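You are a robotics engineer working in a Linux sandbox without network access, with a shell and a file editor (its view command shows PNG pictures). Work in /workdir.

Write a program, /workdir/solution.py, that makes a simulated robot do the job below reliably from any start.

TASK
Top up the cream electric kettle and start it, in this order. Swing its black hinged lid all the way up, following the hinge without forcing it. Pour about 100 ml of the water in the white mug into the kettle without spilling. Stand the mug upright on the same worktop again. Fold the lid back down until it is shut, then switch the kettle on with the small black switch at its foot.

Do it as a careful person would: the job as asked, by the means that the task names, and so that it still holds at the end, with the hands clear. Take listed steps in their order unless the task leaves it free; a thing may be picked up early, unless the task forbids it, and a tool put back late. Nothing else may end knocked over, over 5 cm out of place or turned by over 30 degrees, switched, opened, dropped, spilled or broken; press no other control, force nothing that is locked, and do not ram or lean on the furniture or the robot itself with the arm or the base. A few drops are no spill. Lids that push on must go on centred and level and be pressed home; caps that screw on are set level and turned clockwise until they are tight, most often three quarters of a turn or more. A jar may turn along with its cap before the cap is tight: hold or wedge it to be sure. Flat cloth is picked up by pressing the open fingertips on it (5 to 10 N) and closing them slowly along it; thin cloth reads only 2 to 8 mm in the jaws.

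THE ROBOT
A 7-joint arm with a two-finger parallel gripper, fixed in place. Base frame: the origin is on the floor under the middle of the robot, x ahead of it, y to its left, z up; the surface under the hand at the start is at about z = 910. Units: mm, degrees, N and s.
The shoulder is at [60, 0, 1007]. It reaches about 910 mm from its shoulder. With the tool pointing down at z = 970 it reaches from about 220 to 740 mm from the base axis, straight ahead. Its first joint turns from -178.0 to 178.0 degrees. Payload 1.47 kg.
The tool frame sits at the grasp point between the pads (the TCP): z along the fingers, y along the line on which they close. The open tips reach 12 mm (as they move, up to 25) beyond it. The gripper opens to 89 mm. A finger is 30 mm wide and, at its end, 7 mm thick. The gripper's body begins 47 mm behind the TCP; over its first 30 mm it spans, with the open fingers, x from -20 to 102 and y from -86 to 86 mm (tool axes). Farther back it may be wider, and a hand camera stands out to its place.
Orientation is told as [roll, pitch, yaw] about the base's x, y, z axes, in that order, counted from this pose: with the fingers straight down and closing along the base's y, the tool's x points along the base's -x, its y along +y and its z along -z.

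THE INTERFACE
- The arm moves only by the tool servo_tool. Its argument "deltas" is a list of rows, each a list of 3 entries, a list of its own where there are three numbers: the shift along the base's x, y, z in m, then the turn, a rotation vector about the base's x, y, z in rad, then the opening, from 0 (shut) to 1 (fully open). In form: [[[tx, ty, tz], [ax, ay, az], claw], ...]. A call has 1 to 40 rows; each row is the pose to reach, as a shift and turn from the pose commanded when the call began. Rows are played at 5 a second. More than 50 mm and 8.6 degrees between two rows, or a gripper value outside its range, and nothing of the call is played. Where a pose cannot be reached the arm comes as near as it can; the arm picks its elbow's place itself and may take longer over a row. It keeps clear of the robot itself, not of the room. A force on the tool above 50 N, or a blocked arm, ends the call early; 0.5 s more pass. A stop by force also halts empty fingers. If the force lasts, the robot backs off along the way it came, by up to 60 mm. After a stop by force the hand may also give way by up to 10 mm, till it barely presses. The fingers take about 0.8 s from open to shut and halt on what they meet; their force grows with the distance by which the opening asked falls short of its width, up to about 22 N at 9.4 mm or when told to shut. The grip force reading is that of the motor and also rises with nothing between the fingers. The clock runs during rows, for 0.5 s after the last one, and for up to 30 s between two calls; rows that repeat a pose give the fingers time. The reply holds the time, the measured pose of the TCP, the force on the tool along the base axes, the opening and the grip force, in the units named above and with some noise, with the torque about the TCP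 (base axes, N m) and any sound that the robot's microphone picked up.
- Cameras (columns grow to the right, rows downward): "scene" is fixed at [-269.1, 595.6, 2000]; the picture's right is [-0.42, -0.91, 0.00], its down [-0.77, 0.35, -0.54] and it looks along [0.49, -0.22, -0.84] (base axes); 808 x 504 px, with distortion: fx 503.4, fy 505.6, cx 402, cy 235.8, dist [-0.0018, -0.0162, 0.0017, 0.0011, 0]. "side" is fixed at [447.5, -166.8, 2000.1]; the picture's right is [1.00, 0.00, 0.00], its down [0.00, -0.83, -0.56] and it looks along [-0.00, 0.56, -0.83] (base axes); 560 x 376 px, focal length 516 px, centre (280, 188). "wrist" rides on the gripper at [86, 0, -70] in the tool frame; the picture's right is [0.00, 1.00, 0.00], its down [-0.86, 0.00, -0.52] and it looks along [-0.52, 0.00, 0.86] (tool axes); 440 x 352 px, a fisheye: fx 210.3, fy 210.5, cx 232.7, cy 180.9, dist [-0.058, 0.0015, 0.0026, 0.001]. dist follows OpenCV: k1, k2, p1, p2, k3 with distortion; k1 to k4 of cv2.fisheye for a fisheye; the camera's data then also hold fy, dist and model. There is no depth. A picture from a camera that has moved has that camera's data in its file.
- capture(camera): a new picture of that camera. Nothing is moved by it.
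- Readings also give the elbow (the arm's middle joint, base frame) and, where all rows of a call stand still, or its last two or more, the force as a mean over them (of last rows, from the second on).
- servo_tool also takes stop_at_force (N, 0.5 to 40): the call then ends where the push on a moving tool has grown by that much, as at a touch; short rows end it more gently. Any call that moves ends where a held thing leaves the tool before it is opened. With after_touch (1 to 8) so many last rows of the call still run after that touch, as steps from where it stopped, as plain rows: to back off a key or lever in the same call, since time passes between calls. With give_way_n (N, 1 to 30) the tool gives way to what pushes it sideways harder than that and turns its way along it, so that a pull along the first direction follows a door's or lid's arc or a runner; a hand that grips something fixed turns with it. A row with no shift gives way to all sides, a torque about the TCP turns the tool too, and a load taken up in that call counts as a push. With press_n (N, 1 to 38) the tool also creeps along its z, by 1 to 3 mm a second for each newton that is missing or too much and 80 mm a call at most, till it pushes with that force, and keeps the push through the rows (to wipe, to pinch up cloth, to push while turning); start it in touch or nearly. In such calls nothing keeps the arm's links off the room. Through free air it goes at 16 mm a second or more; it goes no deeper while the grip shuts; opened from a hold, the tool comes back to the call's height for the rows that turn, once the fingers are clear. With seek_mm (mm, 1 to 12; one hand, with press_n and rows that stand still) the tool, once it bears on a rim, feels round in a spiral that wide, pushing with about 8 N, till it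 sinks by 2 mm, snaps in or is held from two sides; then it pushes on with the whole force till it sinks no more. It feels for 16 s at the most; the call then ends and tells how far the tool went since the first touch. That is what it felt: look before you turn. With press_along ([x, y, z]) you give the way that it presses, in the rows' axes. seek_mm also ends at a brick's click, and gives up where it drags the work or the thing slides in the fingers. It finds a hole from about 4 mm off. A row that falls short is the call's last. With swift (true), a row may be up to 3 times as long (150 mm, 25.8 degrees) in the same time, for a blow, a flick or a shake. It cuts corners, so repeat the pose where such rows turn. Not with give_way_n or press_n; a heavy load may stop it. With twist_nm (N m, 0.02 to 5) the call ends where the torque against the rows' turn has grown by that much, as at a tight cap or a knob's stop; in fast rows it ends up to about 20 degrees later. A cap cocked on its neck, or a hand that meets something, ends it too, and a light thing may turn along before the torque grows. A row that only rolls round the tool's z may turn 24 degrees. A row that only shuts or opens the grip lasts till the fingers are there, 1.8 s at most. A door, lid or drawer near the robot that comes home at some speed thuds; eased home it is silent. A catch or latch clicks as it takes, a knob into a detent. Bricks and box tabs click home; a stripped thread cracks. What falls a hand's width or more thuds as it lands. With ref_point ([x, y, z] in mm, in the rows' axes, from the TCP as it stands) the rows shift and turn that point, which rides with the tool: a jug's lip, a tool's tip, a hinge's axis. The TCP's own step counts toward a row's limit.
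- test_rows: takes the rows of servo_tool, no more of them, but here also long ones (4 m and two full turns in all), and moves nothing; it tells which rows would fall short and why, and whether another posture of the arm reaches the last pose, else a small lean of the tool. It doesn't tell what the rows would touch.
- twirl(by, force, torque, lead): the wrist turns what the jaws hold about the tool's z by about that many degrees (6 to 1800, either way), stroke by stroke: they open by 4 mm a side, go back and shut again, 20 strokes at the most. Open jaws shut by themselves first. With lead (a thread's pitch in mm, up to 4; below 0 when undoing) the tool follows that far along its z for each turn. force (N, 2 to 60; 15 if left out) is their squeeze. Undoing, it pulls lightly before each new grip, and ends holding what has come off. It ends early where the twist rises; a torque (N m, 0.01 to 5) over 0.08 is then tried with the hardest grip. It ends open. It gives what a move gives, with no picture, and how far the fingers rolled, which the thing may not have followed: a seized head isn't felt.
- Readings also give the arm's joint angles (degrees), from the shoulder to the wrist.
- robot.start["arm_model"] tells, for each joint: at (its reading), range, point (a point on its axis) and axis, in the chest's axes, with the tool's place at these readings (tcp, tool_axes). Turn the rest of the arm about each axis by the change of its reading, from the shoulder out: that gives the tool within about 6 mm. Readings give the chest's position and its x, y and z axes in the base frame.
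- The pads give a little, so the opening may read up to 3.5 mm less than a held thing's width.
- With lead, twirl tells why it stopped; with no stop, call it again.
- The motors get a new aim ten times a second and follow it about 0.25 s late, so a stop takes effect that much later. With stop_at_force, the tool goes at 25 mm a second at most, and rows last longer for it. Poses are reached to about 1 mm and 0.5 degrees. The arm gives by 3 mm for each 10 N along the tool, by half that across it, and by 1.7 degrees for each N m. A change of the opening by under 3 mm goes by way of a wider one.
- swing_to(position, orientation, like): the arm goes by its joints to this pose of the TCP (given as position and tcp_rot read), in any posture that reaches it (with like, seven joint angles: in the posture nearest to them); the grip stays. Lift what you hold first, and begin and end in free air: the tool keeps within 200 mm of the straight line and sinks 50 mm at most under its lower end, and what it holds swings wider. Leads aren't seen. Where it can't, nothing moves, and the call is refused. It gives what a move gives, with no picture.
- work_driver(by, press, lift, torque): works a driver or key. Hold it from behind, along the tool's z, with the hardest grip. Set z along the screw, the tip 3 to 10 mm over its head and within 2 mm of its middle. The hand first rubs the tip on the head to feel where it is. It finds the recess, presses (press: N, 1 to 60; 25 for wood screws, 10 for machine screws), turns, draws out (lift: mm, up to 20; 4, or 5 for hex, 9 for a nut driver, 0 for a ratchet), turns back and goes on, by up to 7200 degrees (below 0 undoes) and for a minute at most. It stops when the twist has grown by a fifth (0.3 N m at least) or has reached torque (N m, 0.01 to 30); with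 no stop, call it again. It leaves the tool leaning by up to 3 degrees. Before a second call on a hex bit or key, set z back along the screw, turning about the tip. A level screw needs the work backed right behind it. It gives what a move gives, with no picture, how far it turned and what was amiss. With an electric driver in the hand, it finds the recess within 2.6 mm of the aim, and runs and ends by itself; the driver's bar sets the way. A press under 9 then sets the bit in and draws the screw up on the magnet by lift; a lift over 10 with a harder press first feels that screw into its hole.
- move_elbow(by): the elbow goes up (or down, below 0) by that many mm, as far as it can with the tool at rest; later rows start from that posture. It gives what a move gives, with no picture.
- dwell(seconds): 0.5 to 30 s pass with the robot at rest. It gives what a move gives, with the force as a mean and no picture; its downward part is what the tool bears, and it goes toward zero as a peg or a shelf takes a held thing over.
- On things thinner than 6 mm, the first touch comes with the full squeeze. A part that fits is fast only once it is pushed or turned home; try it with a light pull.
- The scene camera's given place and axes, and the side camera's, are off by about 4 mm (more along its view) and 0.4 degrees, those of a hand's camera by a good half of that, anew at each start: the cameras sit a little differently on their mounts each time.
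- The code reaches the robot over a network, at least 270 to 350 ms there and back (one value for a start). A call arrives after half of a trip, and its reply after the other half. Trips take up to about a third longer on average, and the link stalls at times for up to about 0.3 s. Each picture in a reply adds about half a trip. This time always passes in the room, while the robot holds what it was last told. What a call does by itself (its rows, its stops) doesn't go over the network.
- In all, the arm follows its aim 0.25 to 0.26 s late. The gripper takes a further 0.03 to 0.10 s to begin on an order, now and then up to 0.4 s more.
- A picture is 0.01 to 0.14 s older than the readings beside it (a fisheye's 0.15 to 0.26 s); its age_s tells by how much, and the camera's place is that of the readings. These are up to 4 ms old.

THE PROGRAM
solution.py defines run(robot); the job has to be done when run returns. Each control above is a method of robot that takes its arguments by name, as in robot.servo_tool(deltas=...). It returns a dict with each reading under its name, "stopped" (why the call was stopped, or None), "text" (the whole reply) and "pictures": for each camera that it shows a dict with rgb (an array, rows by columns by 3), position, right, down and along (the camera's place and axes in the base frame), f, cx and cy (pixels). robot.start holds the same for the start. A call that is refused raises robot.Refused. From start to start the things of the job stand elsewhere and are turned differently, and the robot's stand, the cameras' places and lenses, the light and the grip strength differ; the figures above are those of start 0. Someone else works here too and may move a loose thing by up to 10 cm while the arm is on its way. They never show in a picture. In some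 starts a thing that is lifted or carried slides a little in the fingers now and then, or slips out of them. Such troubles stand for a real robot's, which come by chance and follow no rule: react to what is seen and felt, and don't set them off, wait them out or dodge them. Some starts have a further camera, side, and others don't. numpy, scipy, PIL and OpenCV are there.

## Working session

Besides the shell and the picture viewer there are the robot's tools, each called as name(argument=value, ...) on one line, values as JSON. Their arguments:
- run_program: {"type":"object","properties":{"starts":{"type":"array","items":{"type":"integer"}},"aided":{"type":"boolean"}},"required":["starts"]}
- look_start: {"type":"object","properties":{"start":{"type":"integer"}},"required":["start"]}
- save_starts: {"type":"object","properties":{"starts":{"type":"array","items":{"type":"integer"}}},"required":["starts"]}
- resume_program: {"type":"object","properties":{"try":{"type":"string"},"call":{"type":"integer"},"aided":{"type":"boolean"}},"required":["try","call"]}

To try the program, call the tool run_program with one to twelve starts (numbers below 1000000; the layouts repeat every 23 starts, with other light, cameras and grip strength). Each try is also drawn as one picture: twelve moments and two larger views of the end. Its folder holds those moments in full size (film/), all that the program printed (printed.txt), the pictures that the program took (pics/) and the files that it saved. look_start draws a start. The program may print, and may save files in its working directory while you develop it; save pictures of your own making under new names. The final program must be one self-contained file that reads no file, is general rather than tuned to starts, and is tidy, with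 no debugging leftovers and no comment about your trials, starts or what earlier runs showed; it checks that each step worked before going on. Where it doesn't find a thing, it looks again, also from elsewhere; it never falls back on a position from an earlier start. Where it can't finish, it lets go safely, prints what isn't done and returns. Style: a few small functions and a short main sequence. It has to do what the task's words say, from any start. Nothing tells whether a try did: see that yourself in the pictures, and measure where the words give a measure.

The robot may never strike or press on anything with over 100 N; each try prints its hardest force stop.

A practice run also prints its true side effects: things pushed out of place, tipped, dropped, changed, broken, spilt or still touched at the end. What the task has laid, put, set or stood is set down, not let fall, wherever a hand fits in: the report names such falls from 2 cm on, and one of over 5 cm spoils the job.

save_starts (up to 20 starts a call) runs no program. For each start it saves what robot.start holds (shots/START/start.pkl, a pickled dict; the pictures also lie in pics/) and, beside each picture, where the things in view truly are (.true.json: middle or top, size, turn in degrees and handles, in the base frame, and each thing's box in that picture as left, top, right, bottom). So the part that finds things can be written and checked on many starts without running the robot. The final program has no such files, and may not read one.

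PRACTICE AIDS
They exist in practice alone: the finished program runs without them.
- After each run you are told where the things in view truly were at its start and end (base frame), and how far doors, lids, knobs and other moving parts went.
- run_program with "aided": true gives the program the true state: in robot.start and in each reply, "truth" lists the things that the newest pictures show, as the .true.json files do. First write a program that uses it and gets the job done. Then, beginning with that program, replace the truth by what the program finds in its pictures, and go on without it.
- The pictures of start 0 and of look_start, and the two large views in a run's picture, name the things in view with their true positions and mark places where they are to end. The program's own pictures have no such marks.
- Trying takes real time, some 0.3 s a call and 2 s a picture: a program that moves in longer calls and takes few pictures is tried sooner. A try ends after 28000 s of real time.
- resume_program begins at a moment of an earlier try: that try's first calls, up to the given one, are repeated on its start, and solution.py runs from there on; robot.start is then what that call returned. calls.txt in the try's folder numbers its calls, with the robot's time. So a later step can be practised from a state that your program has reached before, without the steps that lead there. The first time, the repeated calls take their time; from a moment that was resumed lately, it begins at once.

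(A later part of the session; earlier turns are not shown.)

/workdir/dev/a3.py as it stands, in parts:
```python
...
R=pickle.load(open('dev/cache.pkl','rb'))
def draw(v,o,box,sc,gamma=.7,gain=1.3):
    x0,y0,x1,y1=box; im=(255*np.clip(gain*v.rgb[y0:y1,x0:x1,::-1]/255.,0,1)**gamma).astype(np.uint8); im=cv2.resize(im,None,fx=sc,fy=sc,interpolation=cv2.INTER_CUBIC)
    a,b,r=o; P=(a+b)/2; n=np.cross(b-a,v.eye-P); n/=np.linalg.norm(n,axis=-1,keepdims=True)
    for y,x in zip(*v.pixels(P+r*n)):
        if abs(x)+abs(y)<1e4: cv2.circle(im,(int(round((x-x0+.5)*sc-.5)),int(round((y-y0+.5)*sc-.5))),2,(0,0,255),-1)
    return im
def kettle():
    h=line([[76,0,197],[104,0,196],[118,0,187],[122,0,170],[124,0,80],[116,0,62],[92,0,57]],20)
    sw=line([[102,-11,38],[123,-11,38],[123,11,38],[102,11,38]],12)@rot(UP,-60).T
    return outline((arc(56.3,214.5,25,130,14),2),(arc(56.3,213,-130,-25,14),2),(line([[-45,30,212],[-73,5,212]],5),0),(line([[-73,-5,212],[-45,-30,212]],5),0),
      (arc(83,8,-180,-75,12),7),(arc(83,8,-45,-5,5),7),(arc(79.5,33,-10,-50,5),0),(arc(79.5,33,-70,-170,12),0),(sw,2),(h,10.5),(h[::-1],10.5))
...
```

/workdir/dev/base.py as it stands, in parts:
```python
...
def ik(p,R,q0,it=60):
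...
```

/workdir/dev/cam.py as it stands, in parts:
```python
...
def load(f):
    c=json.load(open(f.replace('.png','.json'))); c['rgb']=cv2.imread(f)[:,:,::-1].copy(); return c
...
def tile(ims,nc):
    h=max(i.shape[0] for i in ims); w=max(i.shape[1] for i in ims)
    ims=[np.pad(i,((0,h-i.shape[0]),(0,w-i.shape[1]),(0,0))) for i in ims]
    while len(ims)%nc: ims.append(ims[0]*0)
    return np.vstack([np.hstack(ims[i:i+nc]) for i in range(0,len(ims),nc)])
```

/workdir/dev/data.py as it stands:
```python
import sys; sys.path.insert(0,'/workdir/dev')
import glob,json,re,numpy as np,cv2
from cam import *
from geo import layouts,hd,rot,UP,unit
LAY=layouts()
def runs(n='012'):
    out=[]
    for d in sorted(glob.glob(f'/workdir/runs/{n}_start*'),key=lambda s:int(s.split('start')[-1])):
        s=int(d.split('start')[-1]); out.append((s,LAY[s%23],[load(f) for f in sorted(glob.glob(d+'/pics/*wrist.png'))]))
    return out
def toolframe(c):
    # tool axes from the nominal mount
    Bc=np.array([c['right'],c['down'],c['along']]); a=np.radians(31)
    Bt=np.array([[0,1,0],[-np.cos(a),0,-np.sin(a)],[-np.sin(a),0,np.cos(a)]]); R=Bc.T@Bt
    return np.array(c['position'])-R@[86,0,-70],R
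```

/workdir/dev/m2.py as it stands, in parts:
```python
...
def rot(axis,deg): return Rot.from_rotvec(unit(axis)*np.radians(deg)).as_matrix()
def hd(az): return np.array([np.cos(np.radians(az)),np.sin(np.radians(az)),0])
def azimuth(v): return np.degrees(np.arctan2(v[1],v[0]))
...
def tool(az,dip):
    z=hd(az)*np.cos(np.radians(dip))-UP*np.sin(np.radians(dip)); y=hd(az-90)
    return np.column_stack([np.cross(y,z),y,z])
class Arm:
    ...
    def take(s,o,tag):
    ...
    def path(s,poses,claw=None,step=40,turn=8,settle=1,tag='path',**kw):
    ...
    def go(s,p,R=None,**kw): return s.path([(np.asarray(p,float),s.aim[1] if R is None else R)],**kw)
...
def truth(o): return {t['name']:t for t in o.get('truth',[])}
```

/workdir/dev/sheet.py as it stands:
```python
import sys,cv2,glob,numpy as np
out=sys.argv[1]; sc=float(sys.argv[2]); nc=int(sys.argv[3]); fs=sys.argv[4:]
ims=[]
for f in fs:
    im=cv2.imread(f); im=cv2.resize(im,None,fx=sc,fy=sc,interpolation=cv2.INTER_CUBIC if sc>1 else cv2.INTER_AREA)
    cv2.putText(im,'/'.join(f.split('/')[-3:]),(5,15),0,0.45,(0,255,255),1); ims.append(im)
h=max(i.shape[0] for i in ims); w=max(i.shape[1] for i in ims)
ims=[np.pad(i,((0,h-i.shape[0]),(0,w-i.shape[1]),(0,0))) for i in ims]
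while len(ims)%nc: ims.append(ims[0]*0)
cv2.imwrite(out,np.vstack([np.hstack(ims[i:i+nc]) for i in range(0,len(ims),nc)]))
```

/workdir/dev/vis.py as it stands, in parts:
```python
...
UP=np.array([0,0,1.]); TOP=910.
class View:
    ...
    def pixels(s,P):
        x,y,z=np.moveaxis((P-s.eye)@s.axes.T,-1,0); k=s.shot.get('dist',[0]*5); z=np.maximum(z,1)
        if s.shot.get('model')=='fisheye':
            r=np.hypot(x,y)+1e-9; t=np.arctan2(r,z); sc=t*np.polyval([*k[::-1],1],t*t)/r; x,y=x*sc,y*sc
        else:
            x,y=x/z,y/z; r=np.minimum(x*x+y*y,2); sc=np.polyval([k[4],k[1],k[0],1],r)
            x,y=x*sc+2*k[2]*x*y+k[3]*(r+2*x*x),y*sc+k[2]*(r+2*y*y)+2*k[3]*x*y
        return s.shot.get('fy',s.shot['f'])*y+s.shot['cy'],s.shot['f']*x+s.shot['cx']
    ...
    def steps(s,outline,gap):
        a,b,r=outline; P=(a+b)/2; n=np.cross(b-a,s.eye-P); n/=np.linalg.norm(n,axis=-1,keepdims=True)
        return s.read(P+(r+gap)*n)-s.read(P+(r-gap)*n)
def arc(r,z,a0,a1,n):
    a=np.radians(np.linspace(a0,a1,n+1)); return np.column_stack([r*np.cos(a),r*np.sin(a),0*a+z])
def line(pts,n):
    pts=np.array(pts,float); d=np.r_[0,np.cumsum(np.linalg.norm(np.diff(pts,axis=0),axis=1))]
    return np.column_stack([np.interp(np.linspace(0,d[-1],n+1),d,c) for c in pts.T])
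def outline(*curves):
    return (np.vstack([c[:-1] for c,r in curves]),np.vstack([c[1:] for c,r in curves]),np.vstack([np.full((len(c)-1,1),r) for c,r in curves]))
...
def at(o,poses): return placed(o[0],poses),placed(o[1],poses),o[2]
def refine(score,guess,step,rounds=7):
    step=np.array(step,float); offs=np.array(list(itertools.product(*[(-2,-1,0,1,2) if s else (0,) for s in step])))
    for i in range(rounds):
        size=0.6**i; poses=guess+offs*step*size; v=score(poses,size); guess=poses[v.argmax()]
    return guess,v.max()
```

```bash
cd /workdir; cat > dev/a5.py <<'E'
from a3 import *
import time
np.set_printoptions(precision=1,suppress=True,linewidth=170)
KO=kettle(); RO=outline((arc(56,214,0,360,14),2),(arc(83,8,0,360,14),7),(arc(78,33,360,0,10),0))
def grid(*ax): return np.stack(np.meshgrid(*ax,indexing='ij'),-1).reshape(-1,len(ax)).astype(np.float32)
def cscore(W,o,P,gap): return sum(np.tanh(v.steps(at(o,P),gap)/60).mean(-1) for v in W)/len(W)
for s in range(40):
    st=pickle.load(open(f'shots/{s}/start.pkl','rb')); L=LAY[s%23]; T=np.r_[L[0],L[1]]; out=[]
    for names in(['scene'],['wrist'],list(st['pictures'])):
        W=[View(st['pictures'][n]) for n in names]; t=time.time()
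        G=grid(np.arange(-900,901,14),np.arange(-900,901,14),[TOP],[0]); r=np.hypot(G[:,0],G[:,1]); G=G[(r>300)&(r<950)]
        v=cscore(W,RO,G,11); b=G[v.argmax()]; far=np.hypot(*(G[:,:2]-T[:2]).T)>70
        G2=b+grid([-7,0,7],[-7,0,7],[0],np.arange(-180,180,6)); v2=cscore(W,KO,G2,7); p=G2[v2.argmax()]
        out.append('%5.0f %4.0f | %.2f %.2f | %.2f %.2f'%(np.hypot(*(p-T)[:2]),(p-T)[3],v[~far].max(),v[far].max(),v2.max(),v2[np.abs((G2[:,3]-p[3]+180)%360-180)>25].max()))
    print('%2d'%s,len(W),'  ||'.join(out),round(time.time()-t,2))
E
python dev/a5.py
```

```text
 0 3     4   -3 | 0.58 0.21 | 0.68 0.54  ||   14    3 | 0.41 0.24 | 0.59 0.37  ||    4   -3 | 0.49 0.16 | 0.62 0.40 1.54
 1 3     7    3 | 0.60 0.18 | 0.57 0.54  ||    9    3 | 0.60 0.24 | 0.86 0.54  ||    7   -3 | 0.52 0.13 | 0.67 0.43 1.57
 2 3     5    3 | 0.61 0.27 | 0.60 0.55  ||    5   -3 | 0.37 0.26 | 0.64 0.41  ||    5   -3 | 0.50 0.14 | 0.61 0.41 1.7
 3 3    20   -3 | 0.60 0.24 | 0.55 0.54  ||    9    3 | 0.55 0.24 | 0.74 0.54  ||    7   -3 | 0.49 0.15 | 0.43 0.41 1.54
 4 3    11    3 | 0.59 0.27 | 0.76 0.52  ||   13    3 | 0.42 0.27 | 0.70 0.42  ||    4   -3 | 0.50 0.17 | 0.65 0.39 1.67
 5 3     7   -3 | 0.59 0.22 | 0.57 0.55  ||   11   -3 | 0.56 0.21 | 0.77 0.49  ||    7   -3 | 0.57 0.16 | 0.62 0.48 1.58
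 6 3    12 -135 | 0.60 0.21 | 0.59 0.58  ||    4    3 | 0.61 0.25 | 0.89 0.57  ||    3   -3 | 0.55 0.15 | 0.56 0.37 1.47
 7 3     4   -3 | 0.55 0.23 | 0.75 0.57  ||   14    3 | 0.51 0.25 | 0.70 0.48  ||    4   -3 | 0.51 0.15 | 0.67 0.42 1.46
 8 3    17   -3 | 0.51 0.29 | 0.67 0.45  ||   14    3 | 0.40 0.23 | 0.68 0.41  ||    4   -3 | 0.47 0.13 | 0.47 0.33 1.52
 9 3     9    0 | 0.60 0.24 | 0.69 0.55  ||    7    0 | 0.66 0.28 | 0.93 0.58  ||    9    0 | 0.57 0.18 | 0.69 0.46 1.58
10 3     7    3 | 0.58 0.26 | 0.58 0.54  ||    8    3 | 0.42 0.27 | 0.60 0.39  ||    3   -3 | 0.48 0.13 | 0.53 0.37 1.58
11 3    17   -3 | 0.51 0.23 | 0.66 0.52  ||    5   -3 | 0.52 0.26 | 0.77 0.42  ||    7   -3 | 0.46 0.16 | 0.55 0.35 1.47
12 3    11   -3 | 0.57 0.26 | 0.59 0.53  ||    8   -3 | 0.48 0.27 | 0.73 0.52  ||    4   -3 | 0.51 0.16 | 0.57 0.41 1.48
13 3     7    3 | 0.57 0.25 | 0.52 0.51  ||   11    3 | 0.57 0.22 | 0.53 0.49  ||    4   -3 | 0.54 0.13 | 0.56 0.44 1.53
14 3     3   -3 | 0.55 0.22 | 0.74 0.57  ||    3   -3 | 0.52 0.22 | 0.73 0.42  ||    3   -3 | 0.49 0.13 | 0.67 0.49 1.43
15 3     8    3 | 0.56 0.22 | 0.75 0.47  ||    4   -3 | 0.44 0.25 | 0.73 0.40  ||    7   -3 | 0.48 0.14 | 0.66 0.40 1.42
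16 3     3   -3 | 0.61 0.25 | 0.82 0.59  ||   12    3 | 0.44 0.23 | 0.74 0.41  ||    3   -3 | 0.54 0.15 | 0.73 0.47 1.57
17 3     3    3 | 0.54 0.26 | 0.77 0.48  ||   13    3 | 0.41 0.26 | 0.68 0.42  ||    3    3 | 0.51 0.16 | 0.60 0.42 1.59
18 3     3  213 | 0.58 0.30 | 0.64 0.58  ||   14    3 | 0.50 0.24 | 0.67 0.41  ||    3   -3 | 0.53 0.15 | 0.59 0.44 1.55
19 3    13   -3 | 0.45 0.30 | 0.52 0.51  ||   11    3 | 0.53 0.24 | 0.74 0.50  ||    4    3 | 0.50 0.13 | 0.55 0.38 1.51
20 3    18    3 | 0.51 0.24 | 0.54 0.46  ||   18    3 | 0.49 0.21 | 0.72 0.43  ||    8    3 | 0.45 0.14 | 0.54 0.35 1.71
21 3    14   -3 | 0.52 0.23 | 0.76 0.57  ||    4   -3 | 0.55 0.23 | 0.76 0.56  ||    7   -3 | 0.51 0.15 | 0.60 0.48 1.38
22 3     8   -3 | 0.61 0.22 | 0.70 0.52  ||    8    3 | 0.55 0.24 | 0.74 0.51  ||    3    3 | 0.54 0.13 | 0.59 0.47 1.56
23 3     4    3 | 0.56 0.24 | 0.54 0.50  ||    9    3 | 0.46 0.25 | 0.62 0.45  ||    4   -3 | 0.49 0.13 | 0.51 0.43 1.48
24 3     4   -3 | 0.60 0.23 | 0.65 0.54  ||    4   -3 | 0.46 0.23 | 0.72 0.51  ||    4   -3 | 0.55 0.16 | 0.64 0.49 1.83
25 3    18   -3 | 0.56 0.24 | 0.64 0.54  ||   10    3 | 0.40 0.27 | 0.67 0.34  ||    3   -3 | 0.47 0.16 | 0.55 0.31 1.62
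26 3     7    3 | 0.55 0.29 | 0.61 0.41  ||   14    3 | 0.61 0.22 | 0.85 0.53  ||    4   -3 | 0.55 0.14 | 0.62 0.40 1.57
27 3     7   -3 | 0.59 0.23 | 0.55 0.55  ||    8   -3 | 0.45 0.24 | 0.69 0.45  ||    3   -3 | 0.45 0.12 | 0.48 0.44 1.66
28 3     4   -3 | 0.57 0.22 | 0.75 0.55  ||    9   -3 | 0.54 0.22 | 0.73 0.47  ||    4   -3 | 0.50 0.14 | 0.63 0.44 1.77
29 3    13    3 | 0.48 0.26 | 0.55 0.49  ||   11    3 | 0.62 0.27 | 0.80 0.55  ||    4   -3 | 0.51 0.12 | 0.48 0.37 1.55
30 3     7  -75 | 0.55 0.21 | 0.52 0.52  ||    9    3 | 0.60 0.22 | 0.86 0.53  ||    4    3 | 0.54 0.11 | 0.55 0.37 1.37
31 3     9   -3 | 0.56 0.21 | 0.74 0.55  ||   14    3 | 0.47 0.26 | 0.49 0.38  ||    9   -3 | 0.51 0.15 | 0.61 0.45 1.8
32 3    18    0 | 0.64 0.25 | 0.81 0.57  ||    4    0 | 0.50 0.30 | 0.68 0.49  ||    9    0 | 0.55 0.17 | 0.61 0.41 1.6
33 3     8   -3 | 0.56 0.21 | 0.56 0.50  ||    3   -3 | 0.38 0.24 | 0.65 0.42  ||    4   -3 | 0.50 0.13 | 0.57 0.44 1.27
34 3     9    3 | 0.57 0.28 | 0.82 0.53  ||    5    3 | 0.51 0.29 | 0.54 0.47  ||    9   -3 | 0.53 0.14 | 0.60 0.46 1.48
35 3     3   -3 | 0.55 0.23 | 0.57 0.52  ||    3    3 | 0.40 0.29 | 0.65 0.40  ||    3    3 | 0.49 0.15 | 0.66 0.41 1.42
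36 3    12    3 | 0.58 0.22 | 0.52 0.50  ||   14    3 | 0.60 0.24 | 0.84 0.59  ||    4   -3 | 0.54 0.14 | 0.63 0.46 1.46
37 3    11  -75 | 0.59 0.21 | 0.52 0.52  ||    4    3 | 0.56 0.23 | 0.85 0.55  ||    4   -3 | 0.47 0.10 | 0.49 0.35 1.26
38 3    11    3 | 0.58 0.27 | 0.59 0.55  ||    4    3 | 0.44 0.27 | 0.72 0.46  ||    4    3 | 0.51 0.14 | 0.66 0.43 1.41
39 3     8    3 | 0.58 0.32 | 0.79 0.48  ||    4   -3 | 0.44 0.26 | 0.75 0.45  ||    4   -3 | 0.47 0.15 | 0.59 0.38 1.56
```

```bash
cd /workdir; cat > dev/a6.py <<'E'
from a3 import *
HC=line([[43,0,75],[56,0,76],[66,0,68],[68,0,54],[61,0,37],[50,0,26],[42,0,22]],14)
def mug(): 
    return outline((arc(37,93,0,360,24),2),(arc(37,93,360,0,24),2),(arc(33.5,47,0,360,24),0),(HC,5),(HC[::-1],5))
if __name__=='__main__':
    ims=[]
    for i in(0,4,6):
        s,L,V,d=R[i]; T=np.r_[L[2],L[3]]; o=at(mug(),T); W=[View(v,d-[0,.3,1.5]) for v in V]
        for k in(3,4,5,6):
            y,x=[int(a) for a in W[k].pixels(L[2]+60*UP)]; r=75 if k<6 else 100; x=min(x,440-r); ims.append(draw(W[k],o,(x-r,max(y-r,0),x+r,max(y-r,0)+2*r),450/(2*r),1.5,1.25))
    cv2.imwrite('dev/v.png',tile(ims,4))
E
sed -i 's/)),2,(0,0,255),-1)/)),1,(0,0,255),-1)/' dev/a3.py; python dev/a6.py
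```

```text
(no output)
```

View /workdir/dev/v.png

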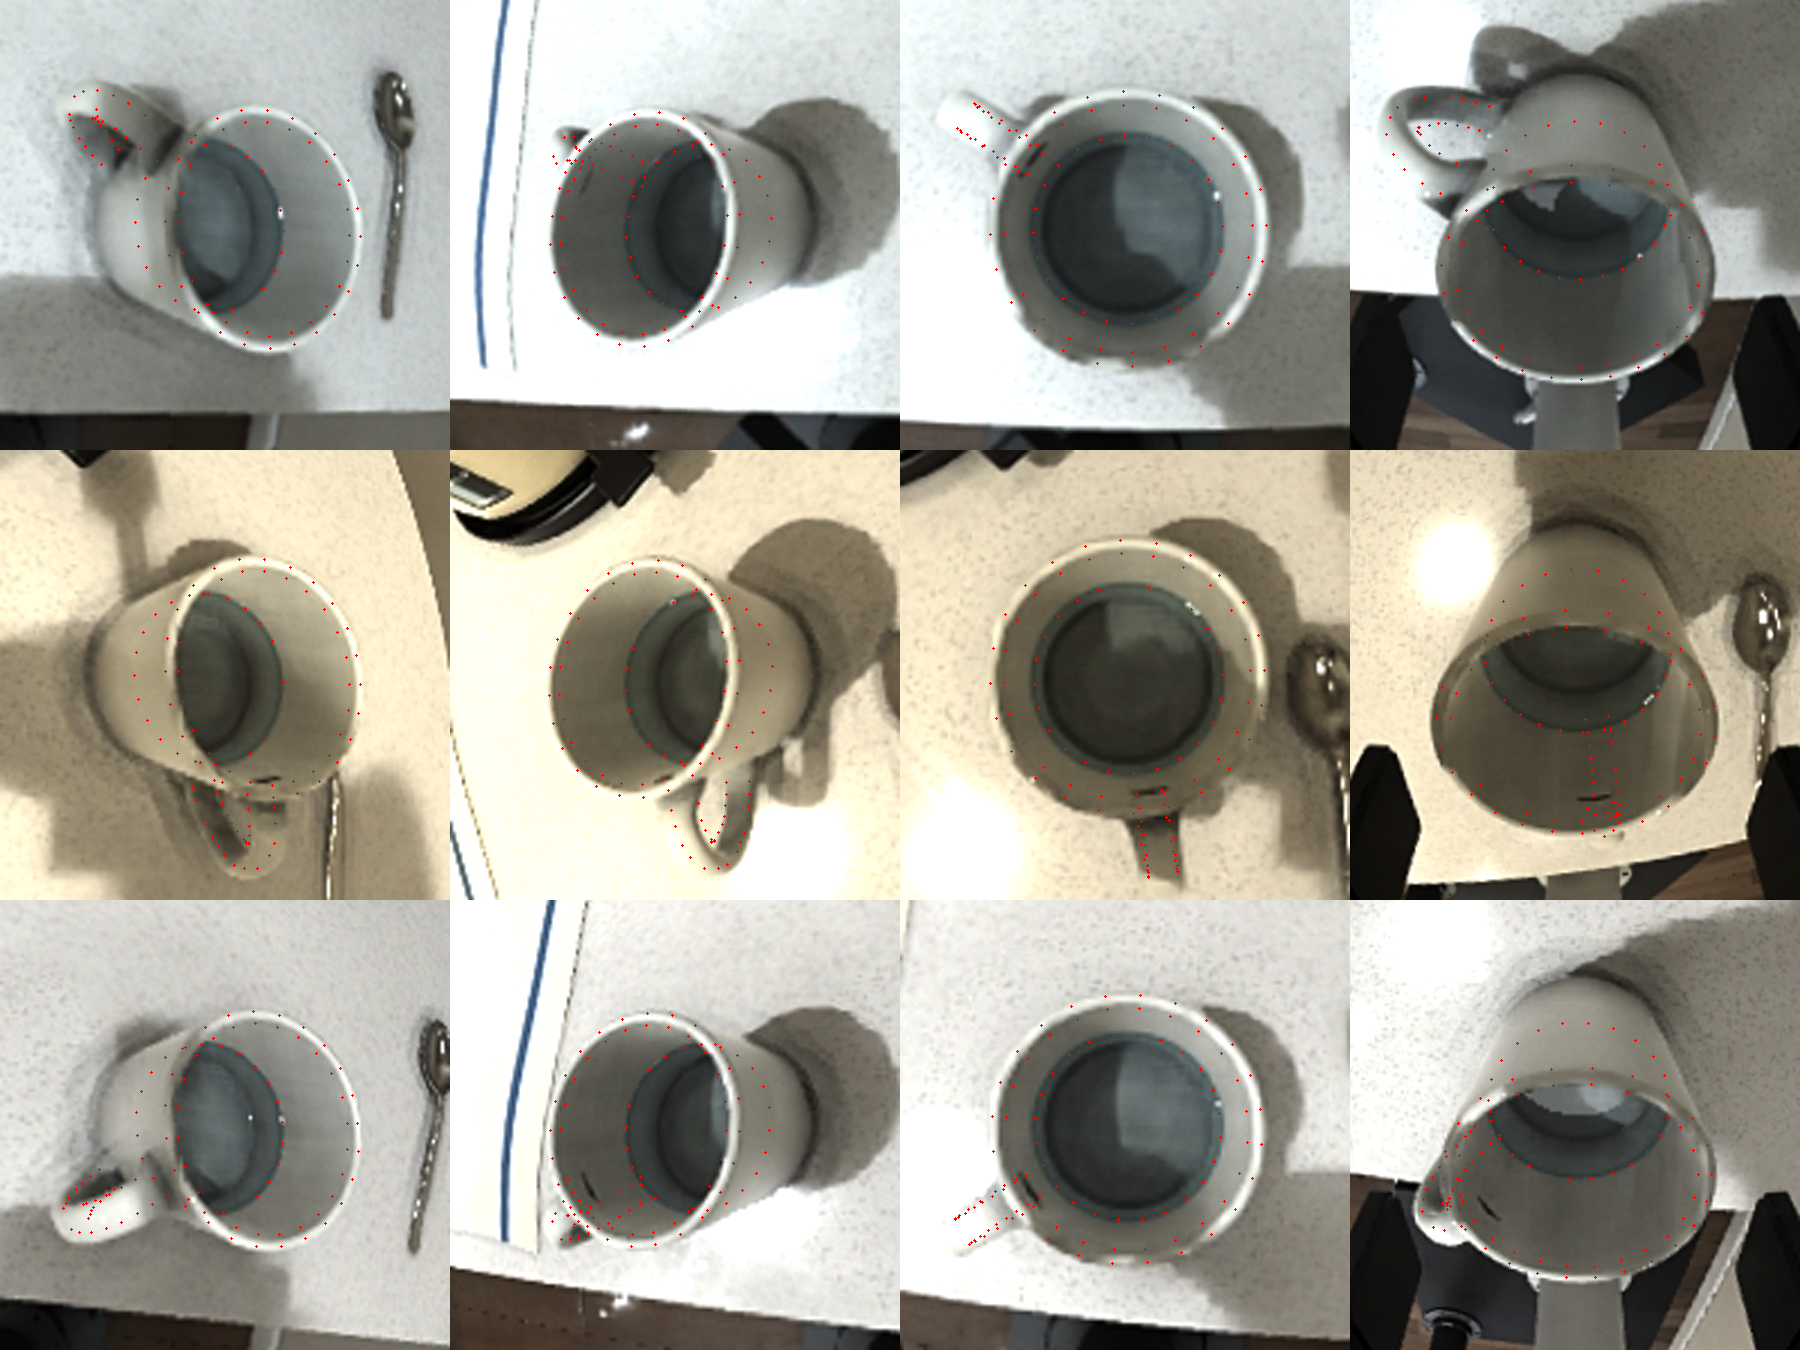

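```bash
cd /workdir; cat > dev/a7.py <<'E'
from a6 import *
import time
np.set_printoptions(precision=1,suppress=True,linewidth=170)
def grid(*ax): return np.stack(np.meshgrid(*ax,indexing='ij'),-1).reshape(-1,len(ax)).astype(float)
WATER=outline((arc(33.8,47,0,360,20),0)); RIM=outline((arc(35.5,94,0,360,20),0))
def mscore(v,P,gap): return (np.tanh(v.steps(at(WATER,P),gap)/30).mean(-1)+.5*np.tanh(v.steps(at(RIM,P),min(gap,2))/15).mean(-1))/1.5
def hscore(v,M,rad=6.3,gap=1.5,sat=10,base=.45):
    o=outline((HC,rad),(HC[::-1],rad)); A=np.arange(-180,180,3.); P=np.column_stack([np.tile(M,(len(A),1)),A]); oo=at(o,P)
    mid=(oo[0]+oo[1])/2-M; d=v.eye-M-mid; t=np.linspace(0,1,6)[:,None,None,None]*((95-mid[...,2:])/d[...,2:])
    vis=(np.linalg.norm((mid+t*d)[...,:2],axis=-1)>45).all(0)
    return A,((np.tanh(np.abs(v.steps(oo,gap))/sat)-base)*vis).mean(-1)
if __name__=='__main__':
  E=[]
  for s,L,V,d in R:
    K,ky,M,h=L; W=[View(v,d-[0,.3,1.5]) for v in V]
    G=grid(np.arange(-300,300,5),np.arange(-500,-100,5),[0],[0]); G[:,:3]=K+G[:,:3]@rot(UP,ky).T
    v=mscore(W[1],G,4); b=G[v.argmax()]; far=np.hypot(*(G[:,:2]-M[:2]).T)>30
    out='%2d hub %.1f %.2f %.2f'%(s,np.hypot(*(b[:2]-M[:2])),v.max(),v[far].max()); e=[]
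    for vi in([1],[5],[3,4,5],[6]):
        p,sc=refine(lambda P,size:sum(mscore(W[i],P,1.2+3*size) for i in vi)/len(vi),b,[3,3,0,0],6); e.append(rot(UP,ky).T@(p[:3]-M)); out+=' | %s %.2f'%(e[-1][:2],sc)
        if vi==[5]: m=p[:3]
    E.append(e)
    for vi in([5],[3,4],[3,4,5],[1,3,4,5]):
        S=sum(hscore(W[i],m)[1] for i in vi); A=np.arange(-180,180,3.); er=(A-h+180)%360-180
        out+=' || %4.0f %.2f %.2f'%(er[S.argmax()],S[abs(er)<12].max(),S[abs(er)>25].max())
    print(out)
  print(np.mean(E,0)[:,:2].T,np.std(E,0)[:,:2].T)
E
python dev/a7.py
```

```text
 1 hub 3.0 0.90 0.44 | [-2.  -0.7] 0.75 | [ 0.2 -0.1] 0.61 | [-0.6  0.4] 0.56 | [-0.9 -0.2] 0.41 ||    2 0.21 0.15 ||   -1 0.29 0.19 ||    2 0.41 0.13 ||    2 0.61 -0.14
 2 hub 4.4 0.82 0.48 | [-2.4 -0.6] 0.64 | [-0.8  0.4] 0.64 | [-0.9  0.3] 0.54 | [-1.4 -0.1] 0.45 ||  -77 0.10 0.26 ||   -2 0.61 0.15 ||   -2 0.66 0.15 ||   -2 0.88 0.20
 3 hub 4.1 0.91 0.46 | [0.  2.1] 0.74 | [0.3 1.4] 0.62 | [0.2 1.3] 0.56 | [ 0.2 -0. ] 0.43 ||   -1 0.20 0.13 ||    2 0.54 0.17 ||    2 0.64 0.12 ||    2 0.77 -0.04
 4 hub 4.3 0.81 0.45 | [-0.8 -0.8] 0.72 | [1.  0.1] 0.65 | [0.7 0.1] 0.59 | [0.3 1. ] 0.43 ||    1 0.35 0.21 ||   -2 0.32 0.06 ||   -2 0.62 0.19 ||    1 0.84 0.14
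 6 hub 3.6 0.88 0.47 | [-0.9  1.3] 0.72 | [-0.7  1.8] 0.60 | [-0.1  0.3] 0.55 | [-0.4 -0.9] 0.44 ||    1 0.31 0.22 ||    4 0.44 0.32 ||    1 0.62 0.39 ||    1 0.82 0.47
 8 hub 3.9 0.90 0.47 | [-1.7 -1.9] 0.77 | [-0.4 -1. ] 0.67 | [-0.5 -1.2] 0.57 | [-0.5 -1.7] 0.44 ||  -17 0.08 0.16 ||   -2 0.56 0.11 ||   -2 0.64 0.17 ||   -2 0.80 0.17
 9 hub 2.9 0.90 0.48 | [-1.5 -0.3] 0.78 | [-0.1  0.1] 0.66 | [-0.1  0.1] 0.60 | [-0.3 -0.7] 0.41 ||   -2 0.26 0.13 ||    1 0.40 0.21 ||    1 0.51 0.11 ||    1 0.66 -0.09
14 hub 2.2 0.93 0.47 | [-0.3  0.9] 0.71 | [0.4 1.1] 0.66 | [0.4 1.1] 0.60 | [1.1 0.5] 0.47 ||   -2 0.25 0.09 ||   -2 0.37 0.02 ||   -2 0.63 0.06 ||   -2 0.68 -0.17
20 hub 6.5 0.74 0.47 | [-2.9  5.6] 0.55 | [0.2 2.6] 0.59 | [0.5 1.7] 0.51 | [-0.6  1.1] 0.41 ||    1 0.23 0.14 ||    4 0.56 0.22 ||    1 0.73 0.24 ||   -2 0.93 0.29
22 hub 5.0 0.90 0.47 | [-1.8  0.1] 0.71 | [0.7 0. ] 0.64 | [ 0.5 -0.2] 0.59 | [ 1.1 -1.6] 0.41 ||   -1 0.24 0.09 ||    2 0.40 0.21 ||    2 0.58 0.14 ||    2 0.56 0.07
26 hub 2.7 0.93 0.49 | [-0.7 -0. ] 0.73 | [-0.6 -0.2] 0.72 | [-0.7 -0.1] 0.59 | [-1.4 -0.8] 0.43 ||   -1 0.19 0.13 ||    2 0.56 0.19 ||    2 0.67 0.11 ||    2 0.75 0.03
32 hub 2.9 0.88 0.51 | [-1.7 -1.7] 0.71 | [0.3 0.1] 0.64 | [ 0.1 -0. ] 0.56 | [-1.2 -0.2] 0.40 ||   -2 0.28 0.16 ||    4 0.36 0.28 ||    1 0.56 0.22 ||    1 0.68 0.00
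[[-1.4  0.1 -0.1 -0.3]
 [ 0.3  0.5  0.3 -0.3]] [[0.8 0.6 0.5 0.8]
 [1.9 1.  0.7 0.9]]
```

save_starts(starts=[40,41,42,43,44,45,46,47,48,49,50,51,52,53,54,55,56,57,58,59])

```text
shots/40: start.pkl, pics/000_scene.true.json, pics/000_wrist.true.json, pics/000_side.true.json
shots/41: start.pkl, pics/000_scene.true.json, pics/000_wrist.true.json, pics/000_side.true.json
shots/42: start.pkl, pics/000_scene.true.json, pics/000_wrist.true.json, pics/000_side.true.json
shots/43: start.pkl, pics/000_scene.true.json, pics/000_wrist.true.json, pics/000_side.true.json
shots/44: start.pkl, pics/000_scene.true.json, pics/000_wrist.true.json, pics/000_side.true.json
shots/45: start.pkl, pics/000_scene.true.json, pics/000_wrist.true.json, pics/000_side.true.json
shots/46: start.pkl, pics/000_scene.true.json, pics/000_wrist.true.json, pics/000_side.true.json
shots/47: start.pkl, pics/000_scene.true.json, pics/000_wrist.true.json, pics/000_side.true.json
shots/48: start.pkl, pics/000_scene.true.json, pics/000_wrist.true.json, pics/000_side.true.json
shots/49: start.pkl, pics/000_scene.true.json, pics/000_wrist.true.json, pics/000_side.true.json
shots/50: start.pkl, pics/000_scene.true.json, pics/000_wrist.true.json, pics/000_side.true.json
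shots/51: start.pkl, pics/000_scene.true.json, pics/000_wrist.true.json, pics/000_side.true.json
shots/52: start.pkl, pics/000_scene.true.json, pics/000_wrist.true.json, pics/000_side.true.json
shots/53: start.pkl, pics/000_scene.true.json, pics/000_wrist.true.json, pics/000_side.true.json
shots/54: start.pkl, pics/000_scene.true.json, pics/000_wrist.true.json, pics/000_side.true.json
shots/55: start.pkl, pics/000_scene.true.json, pics/000_wrist.true.json, pics/000_side.true.json
shots/56: start.pkl, pics/000_scene.true.json, pics/000_wrist.true.json, pics/000_side.true.json
shots/57: start.pkl, pics/000_scene.true.json, pics/000_wrist.true.json, pics/000_side.true.json
shots/58: start.pkl, pics/000_scene.true.json, pics/000_wrist.true.json, pics/000_side.true.json
shots/59: start.pkl, pics/000_scene.true.json, pics/000_wrist.true.json, pics/000_side.true.json
```

save_starts(starts=[60,61,62,63,64,65,66,67,68,69,70,71,72,73,74,75,76,77,78,79])

```text
shots/60: start.pkl, pics/000_scene.true.json, pics/000_wrist.true.json, pics/000_side.true.json
shots/61: start.pkl, pics/000_scene.true.json, pics/000_wrist.true.json, pics/000_side.true.json
shots/62: start.pkl, pics/000_scene.true.json, pics/000_wrist.true.json, pics/000_side.true.json
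shots/63: start.pkl, pics/000_scene.true.json, pics/000_wrist.true.json, pics/000_side.true.json
shots/64: start.pkl, pics/000_scene.true.json, pics/000_wrist.true.json, pics/000_side.true.json
shots/65: start.pkl, pics/000_scene.true.json, pics/000_wrist.true.json, pics/000_side.true.json
shots/66: start.pkl, pics/000_scene.true.json, pics/000_wrist.true.json, pics/000_side.true.json
shots/67: start.pkl, pics/000_scene.true.json, pics/000_wrist.true.json, pics/000_side.true.json
shots/68: start.pkl, pics/000_scene.true.json, pics/000_wrist.true.json, pics/000_side.true.json
shots/69: start.pkl, pics/000_scene.true.json, pics/000_wrist.true.json, pics/000_side.true.json
shots/70: start.pkl, pics/000_scene.true.json, pics/000_wrist.true.json, pics/000_side.true.json
shots/71: start.pkl, pics/000_scene.true.json, pics/000_wrist.true.json, pics/000_side.true.json
shots/72: start.pkl, pics/000_scene.true.json, pics/000_wrist.true.json, pics/000_side.true.json
shots/73: start.pkl, pics/000_scene.true.json, pics/000_wrist.true.json, pics/000_side.true.json
shots/74: start.pkl, pics/000_scene.true.json, pics/000_wrist.true.json, pics/000_side.true.json
shots/75: start.pkl, pics/000_scene.true.json, pics/000_wrist.true.json, pics/000_side.true.json
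shots/76: start.pkl, pics/000_scene.true.json, pics/000_wrist.true.json, pics/000_side.true.json
shots/77: start.pkl, pics/000_scene.true.json, pics/000_wrist.true.json, pics/000_side.true.json
shots/78: start.pkl, pics/000_scene.true.json, pics/000_wrist.true.json, pics/000_side.true.json
shots/79: start.pkl, pics/000_scene.true.json, pics/000_wrist.true.json, pics/000_side.true.json
```

```bash
cd /workdir; python - <<'E'
import pickle,numpy as np
for s in range(80):
    st=pickle.load(open(f'shots/{s}/start.pkl','rb')); q=np.array(st['joint angles'])
    if abs(q[2])>30 or abs(q[0])>100 or abs(q[4])>30 or len(st['pictures'])<3 or abs(np.array(st['tcp_rot'])).max()>2 or abs(st['position'][2]-1331)>3: print(s,q.round().astype(int),np.round(st['position']),list(st['pictures']))
E
python dev/sheet.py dev/v.png 1 4 runs/008_start0/pics/{025,120,052,054,060,066,138,159}_wrist.png
```

```text
1 [  81  -25  -35   66  -20  133 -145] [ 317.   46. 1331.] ['scene', 'wrist', 'side']
5 [  85  -27  -36   66  -22  134 -143] [ 317.   44. 1331.] ['scene', 'wrist', 'side']
6 [  91  -32  -37   65  -28  138 -143] [ 320.    6. 1331.] ['scene', 'wrist', 'side']
9 [-121  -42   32   61   42  149  122] [ 320.  -22. 1331.] ['scene', 'wrist', 'side']
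14 [ 25  28 125  53 -34 138 -54] [  24.  320. 1331.] ['scene', 'wrist', 'side']
20 [  90  -31  -37   65  -27  137 -143] [ 320.   12. 1331.] ['scene', 'wrist', 'side']
22 [  44   -7   -5   49   -1  137 -142] [ 276.  163. 1361.] ['scene', 'wrist', 'side']
26 [-103  -38   35   63   37  144  137] [ 320.   14. 1331.] ['scene', 'wrist', 'side']
27 [  44   -8    5   54    1  134 -130] [ 237.  215. 1351.] ['scene', 'wrist', 'side']
28 [  81  -29  -37   66  -25  136 -151] [ 320.   -8. 1331.] ['scene', 'wrist', 'side']
30 [  89  -33  -37   65  -29  139 -146] [ 320.  -16. 1331.] ['scene', 'wrist', 'side']
34 [  53   -9  -13   53   -3  135 -142] [ 280.  154. 1356.] ['scene', 'wrist', 'side']
37 [  78  -14  -35   54  -11  136 -145] [ 303.  104. 1356.] ['scene', 'wrist', 'side']
39 [ 82  -2   1  47   0 135 -97] [  99.  305. 1351.] ['scene', 'wrist', 'side']
41 [163 -12 -52  57 -12 130 -76] [  44.  317. 1332.] ['scene', 'wrist', 'side']
42 [  72   -4    0   48    0  135 -108] [ 153.  281. 1353.] ['scene', 'wrist', 'side']
44 [  85  -25  -34   66  -19  133 -140] [ 312.   73. 1331.] ['scene', 'wrist', 'side']
45 [  54   -7    0   52    0  135 -127] [ 228.  225. 1353.] ['scene', 'wrist', 'side']
51 [  73    5    0   32    0  143 -107] [ 148.  284. 1368.] ['scene', 'wrist', 'side']
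56 [  88  -26  -36   66  -21  134 -140] [ 314.   64. 1331.] ['scene', 'wrist', 'side']
57 [  76  -22  -31   67  -15  131 -144] [ 310.   81. 1331.] ['scene', 'wrist', 'side']
59 [  85  -24  -34   66  -18  132 -140] [ 310.   79. 1331.] ['scene', 'wrist', 'side']
60 [  64  -36  -24  100  -15  113 -142] [ 316.   78. 1230.] ['scene', 'wrist', 'side']
62 [ 22  24 122  54 -30 136 -56] [  16.  320. 1331.] ['scene', 'wrist', 'side']
65 [  49   -8   -4   53   -1  135 -136] [ 260.  187. 1356.] ['scene', 'wrist', 'side']
71 [  93  -30  -37   66  -26  136 -140] [ 319.   33. 1331.] ['scene', 'wrist', 'side']
72 [  75  -21  -30   67  -14  131 -142] [ 307.   92. 1331.] ['scene', 'wrist', 'side']
```

View /workdir/dev/v.png

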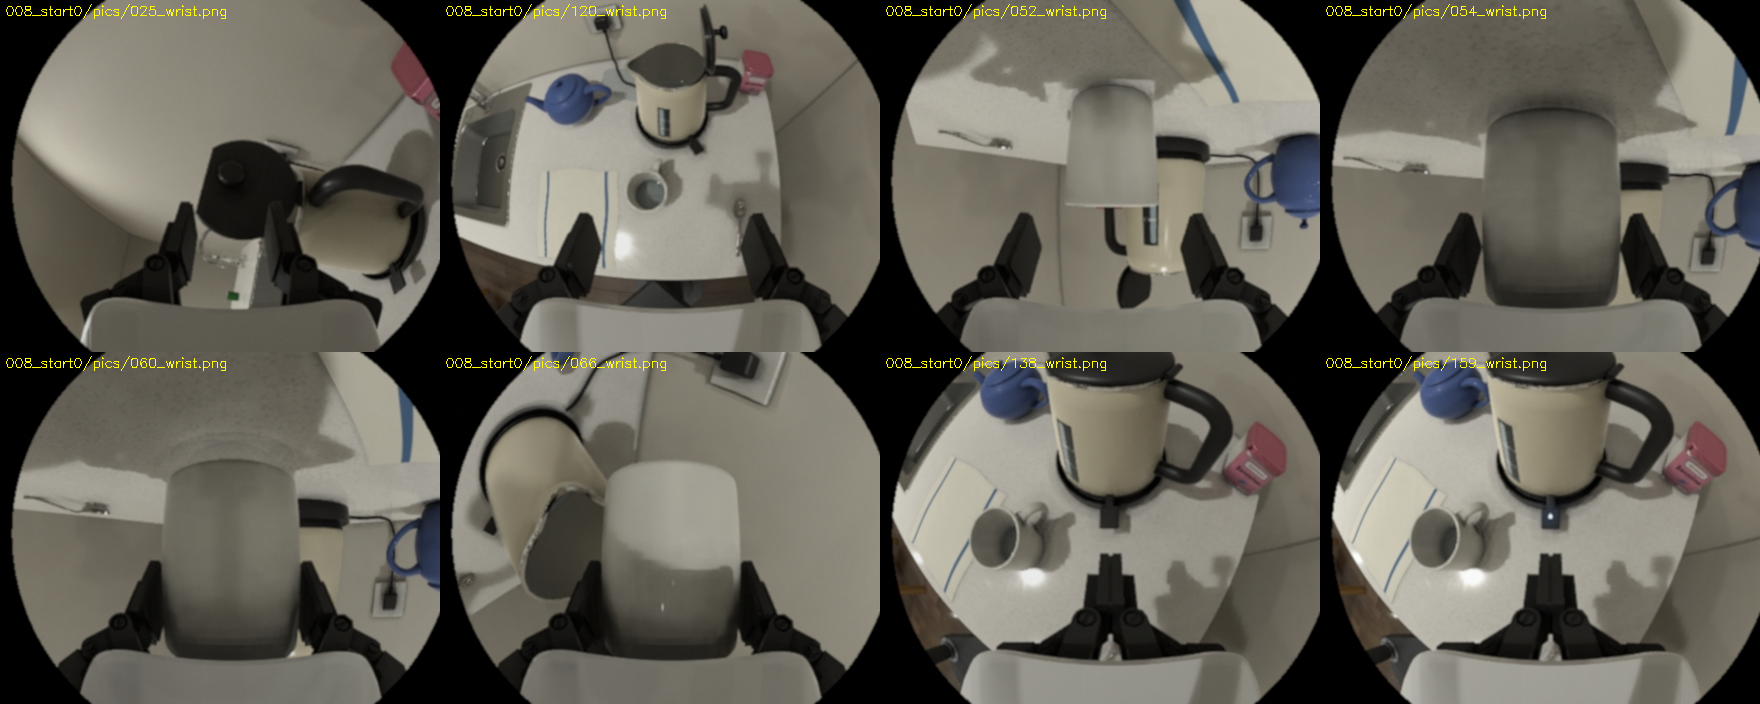

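```bash
cd /workdir; cat > dev/a8.py <<'E'
import sys; sys.path.insert(0,'dev')
from base import *
for r,z,dip in((620,1300,10),(660,1280,0),(600,1330,20),(640,1330,10),(560,1300,40)):
    q,e=ik(np.array([60+r,0,z]),tool(0,dip),[0,0,0,70,0,30,0]); print(r,z,dip,q.round(),round(e,1))
E
python dev/a8.py
cat > dev/x3.py <<'E'
def run(robot):
    arm=Arm(robot); T=truth(robot.start); k=T['kettle']; ky=k['yaw']; K=np.array(k['centre'])-31.5*hd(ky); K[2]=TOP
    j=arm.q[6]; p,R=arm.aim
    arm.path([(p,rot(R[:,2],-j*k/4)@R) for k in(1,2,3,4)],turn=22,settle=0,tag='roll')
    arm.take(arm.r.move_elbow(by=300),'elbow')
    hub=K-260*hd(ky+90)+370*UP,tool(ky+90,48)
    arm.go(*hub,tag='hub')
    if abs(arm.q[2])>60:
        az=azimuth(K-[60,0,0]); arm.go(np.array([60,0,1320])+640*hd(az),tool(az,10),tag='out')
        arm.take(arm.r.move_elbow(by=300),'elbow'); arm.go(*hub,tag='hub')
    arm.take(arm.r.move_elbow(by=300),'elbow')
E
cat dev/m2.py dev/x3.py > solution.py
```

```text
620 1300 10 [  0.  -7.  -0. 116.   0.  -9.  -0.] 0.0
660 1280 0 [  0.   4.  -0. 114.  -0. -28.   0.] 0.0
600 1330 20 [  0. -12.  -0. 108.   0.  14.  -0.] 0.0
640 1330 10 [  0.  -4.  -0. 107.   0.  -4.  -0.] 0.1
560 1300 40 [  0. -13.  -0. 100.   0.  43.  -0.] 0.0
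```

run_program(starts=[14,62,41], aided=true)

```text
start 14: the program ran to its end; ended at 14 s after 7 calls; force stops 0; side effects: none; picture: runs/015_start14/film.png
truly, at the start (base frame, mm): kettle lid middle [499.0, 534.0, 1125.0], turned to -0.0 degrees (shut 0.0, open 82.0); white mug middle [331.0, 373.0, 957.0], turned -64.0 degrees; kettle middle [518.0, 514.0, 1024.0], turned -45.0 degrees; right wash counter worktop top [361.0, 541.0, 910.0], turned -45.0 degrees; kettle switch middle [467.0, 429.0, 948.0], turned to 0.0 degrees (shut 0.0, open 14.0)
truly, at the end (base frame, mm): kettle lid middle [499.0, 534.0, 1125.0], turned to -0.0 degrees (shut 0.0, open 82.0); white mug middle [331.0, 373.0, 957.0], turned -64.0 degrees; kettle middle [518.0, 514.0, 1024.0], turned -45.0 degrees; right wash counter worktop top [361.0, 541.0, 910.0], turned -45.0 degrees; kettle switch middle [467.0, 429.0, 948.0], turned to 0.0 degrees (shut 0.0, open 14.0); teaspoon middle [410.0, 226.0, 917.0], turned 45.0 degrees; striped dish cloth middle [137.0, 530.0, 911.0]; kettle base middle [496.0, 536.0, 921.0], turned -45.0 degrees
truly, parts that move: kettle lid turns from 0 (shut) to 82 (open) degrees: -0 at the start, -0 to -0 on the way, -0 at the end; kettle switch turns from 0 (shut) to 14 (open) degrees: 0 at the start, 0 to 0 on the way, 0 at the end
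start 0.0 e 0.0 0.0 q 25 28 125 53 -34 138 -54 F 0.1 0.7 -0.1 w 88.9 
roll 1.5 e 0.8 0.5 q 10 19 120 55 -22 133 -9 F 0.8 0.4 0.1 w 88.9 
elbow 2.8 e 1.0 0.1 q 1 15 121 56 -17 131 -14 F -0.1 -0.5 0.6 w 88.9 
    | out of reach, approached as far as the arm can: row 1
hub 6.2 e 1.8 0.2 q -43 51 146 108 -62 89 49 F 0.1 -0.4 -0.6 w 88.9 
out 8.4 e 2.1 0.1 q -27 54 115 101 -108 43 58 F -0.4 0.5 0.9 w 88.9 
elbow 10.5 e 2.5 0.1 q -67 7 115 105 -51 -2 44 F -0.4 -0.3 -0.6 w 88.9 
    | out of reach, approached as far as the arm can: row 1
hub 12.7 e 2.2 0.3 q -76 39 154 111 -40 69 36 F 0.5 0.5 -0.8 w 88.9 
elbow 14.2 e 1.8 0.2 q -107 33 171 113 -20 60 22 F 1.0 0.2 -0.3 w 88.9 
    | out of reach, approached as far as the arm can: row 1

start 62: the program ran to its end; ended at 15 s after 7 calls; force stops 0; side effects: none; picture: runs/015_start62/film.png
truly, at the start (base frame, mm): kettle lid middle [464.0, 499.0, 1125.0], turned to -0.0 degrees (shut 0.0, open 82.0); white mug middle [225.0, 302.0, 957.0], turned -85.0 degrees; kettle middle [483.0, 479.0, 1024.0], turned -45.0 degrees; right wash counter worktop top [325.0, 506.0, 910.0], turned -45.0 degrees; kettle switch middle [432.0, 393.0, 948.0], turned to 0.0 degrees (shut 0.0, open 14.0)
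truly, at the end (base frame, mm): kettle lid middle [464.0, 499.0, 1125.0], turned to -0.0 degrees (shut 0.0, open 82.0); white mug middle [225.0, 302.0, 957.0], turned -85.0 degrees; kettle middle [483.0, 479.0, 1024.0], turned -45.0 degrees; right wash counter worktop top [325.0, 506.0, 910.0], turned -45.0 degrees; kettle switch middle [432.0, 393.0, 948.0], turned to 0.0 degrees (shut 0.0, open 14.0); teaspoon middle [375.0, 191.0, 917.0], turned 45.0 degrees; kettle base middle [461.0, 501.0, 921.0], turned -45.0 degrees; striped dish cloth middle [101.0, 495.0, 911.0]
truly, parts that move: kettle lid turns from 0 (shut) to 82 (open) degrees: -0 at the start, -0 to -0 on the way, -0 at the end; kettle switch turns from 0 (shut) to 14 (open) degrees: 0 at the start, 0 to 0 on the way, 0 at the end
start 0.0 e 0.0 0.0 q 22 24 122 54 -30 136 -56 F 0.4 0.0 -0.7 w 88.7 
roll 1.8 e 0.7 0.2 q 6 17 121 56 -19 131 -9 F 0.8 -0.3 -0.2 w 88.7 
elbow 3.1 e 0.8 0.2 q -6 12 124 56 -13 130 -14 F 0.0 0.2 -0.3 w 88.7 
    | out of reach, approached as far as the arm can: row 1
hub 6.4 e 2.1 0.2 q -47 55 154 113 -60 92 52 F -0.5 0.5 0.3 w 88.7 
out 9.0 e 3.0 0.2 q -26 53 115 100 -107 42 58 F 0.2 0.0 0.5 w 88.7 
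elbow 10.8 e 2.7 0.2 q -50 13 103 101 -68 4 56 F 0.1 -0.3 0.5 w 88.7 
    | out of reach, approached as far as the arm can: row 1
hub 13.3 e 5.8 0.1 q -70 46 158 115 -45 77 42 F 0.2 -0.3 -0.1 w 88.7 
elbow 14.8 e 6.3 0.0 q -91 42 166 116 -31 68 32 F -0.2 -0.6 -0.3 w 88.7 
    | out of reach, approached as far as the arm can: row 1

start 41: the program ran to its end; ended at 8 s after 4 calls; force stops 0; side effects: none; picture: runs/015_start41/film.png
truly, at the start (base frame, mm): kettle lid middle [605.0, 499.0, 1125.0], turned to -0.0 degrees (shut 0.0, open 82.0); white mug middle [498.0, 307.0, 957.0], turned -160.0 degrees; kettle middle [625.0, 479.0, 1024.0], turned -45.0 degrees; right wash counter worktop top [467.0, 506.0, 910.0], turned -45.0 degrees; kettle switch middle [573.0, 393.0, 948.0], turned to 0.0 degrees (shut 0.0, open 14.0)
truly, at the end (base frame, mm): kettle lid middle [605.0, 499.0, 1125.0], turned to -0.0 degrees (shut 0.0, open 82.0); white mug middle [498.0, 307.0, 957.0], turned -160.0 degrees; kettle middle [625.0, 479.0, 1024.0], turned -45.0 degrees; right wash counter worktop top [467.0, 506.0, 910.0], turned -45.0 degrees; kettle switch middle [573.0, 393.0, 948.0], turned to 0.0 degrees (shut 0.0, open 14.0); teaspoon middle [516.0, 191.0, 917.0], turned 45.0 degrees; kettle base middle [602.0, 501.0, 921.0], turned -45.0 degrees; striped dish cloth middle [243.0, 495.0, 911.0]
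truly, parts that move: kettle lid turns from 0 (shut) to 82 (open) degrees: -0 at the start, -0 to -0 on the way, -0 at the end; kettle switch turns from 0 (shut) to 14 (open) degrees: 0 at the start, 0 to 0 on the way, 0 at the end
start 0.0 e 0.0 0.0 q 163 -12 -52 57 -12 130 -76 F 0.3 0.1 -0.2 w 88.9 
roll 1.5 e 0.6 0.3 q 139 -8 -37 58 -6 129 -5 F 0.3 0.3 -0.1 w 88.9 
elbow 2.7 e 0.4 0.1 q 139 -8 -37 58 -6 129 -6 F 0.5 0.3 0.0 w 88.9 
    | out of reach, approached as far as the arm can: row 1
hub 5.8 e 1.8 0.2 q 120 -46 -43 104 -52 73 30 F 0.5 0.7 0.3 w 88.9 
elbow 7.7 e 2.0 0.1 q 60 -25 -14 108 -7 55 2 F 0.0 0.4 0.9 w 88.9 
    | out of reach, approached as far as the arm can: row 1
```

```bash
cd /workdir; cat > dev/x3.py <<'E'
def run(robot):
    arm=Arm(robot); T=truth(robot.start); k=T['kettle']; ky=k['yaw']; K=np.array(k['centre'])-31.5*hd(ky); K[2]=TOP
    hub=K-260*hd(ky+90)+370*UP,tool(ky+90,48); az=azimuth(hub[0]-[60,0,0])
    try:
        arm.aim=None; arm.take(robot.swing_to(position=hub[0].tolist(),orientation=Rot.from_matrix(hub[1]@DOWN_POSE).as_euler('xyz',degrees=True).tolist(),like=[az,-37,0,116,0,60,0]),'swing')
    except robot.Refused as e:
        print('refused',e); arm.take(robot.start,'s')
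    if abs(arm.q[2])>60:
        arm.go(*hub,tag='hub')
        arm.go(np.array([60,0,1300])+740*hd(az),tool(az,0),tag='out')
        arm.take(arm.r.move_elbow(by=300),'elbow'); arm.take(arm.r.move_elbow(by=300),'elbow'); arm.go(*hub,tag='hub')
    arm.take(arm.r.move_elbow(by=300),'elbow')
E
cat dev/m2.py dev/x3.py > solution.py
```

```text
(no output)
```

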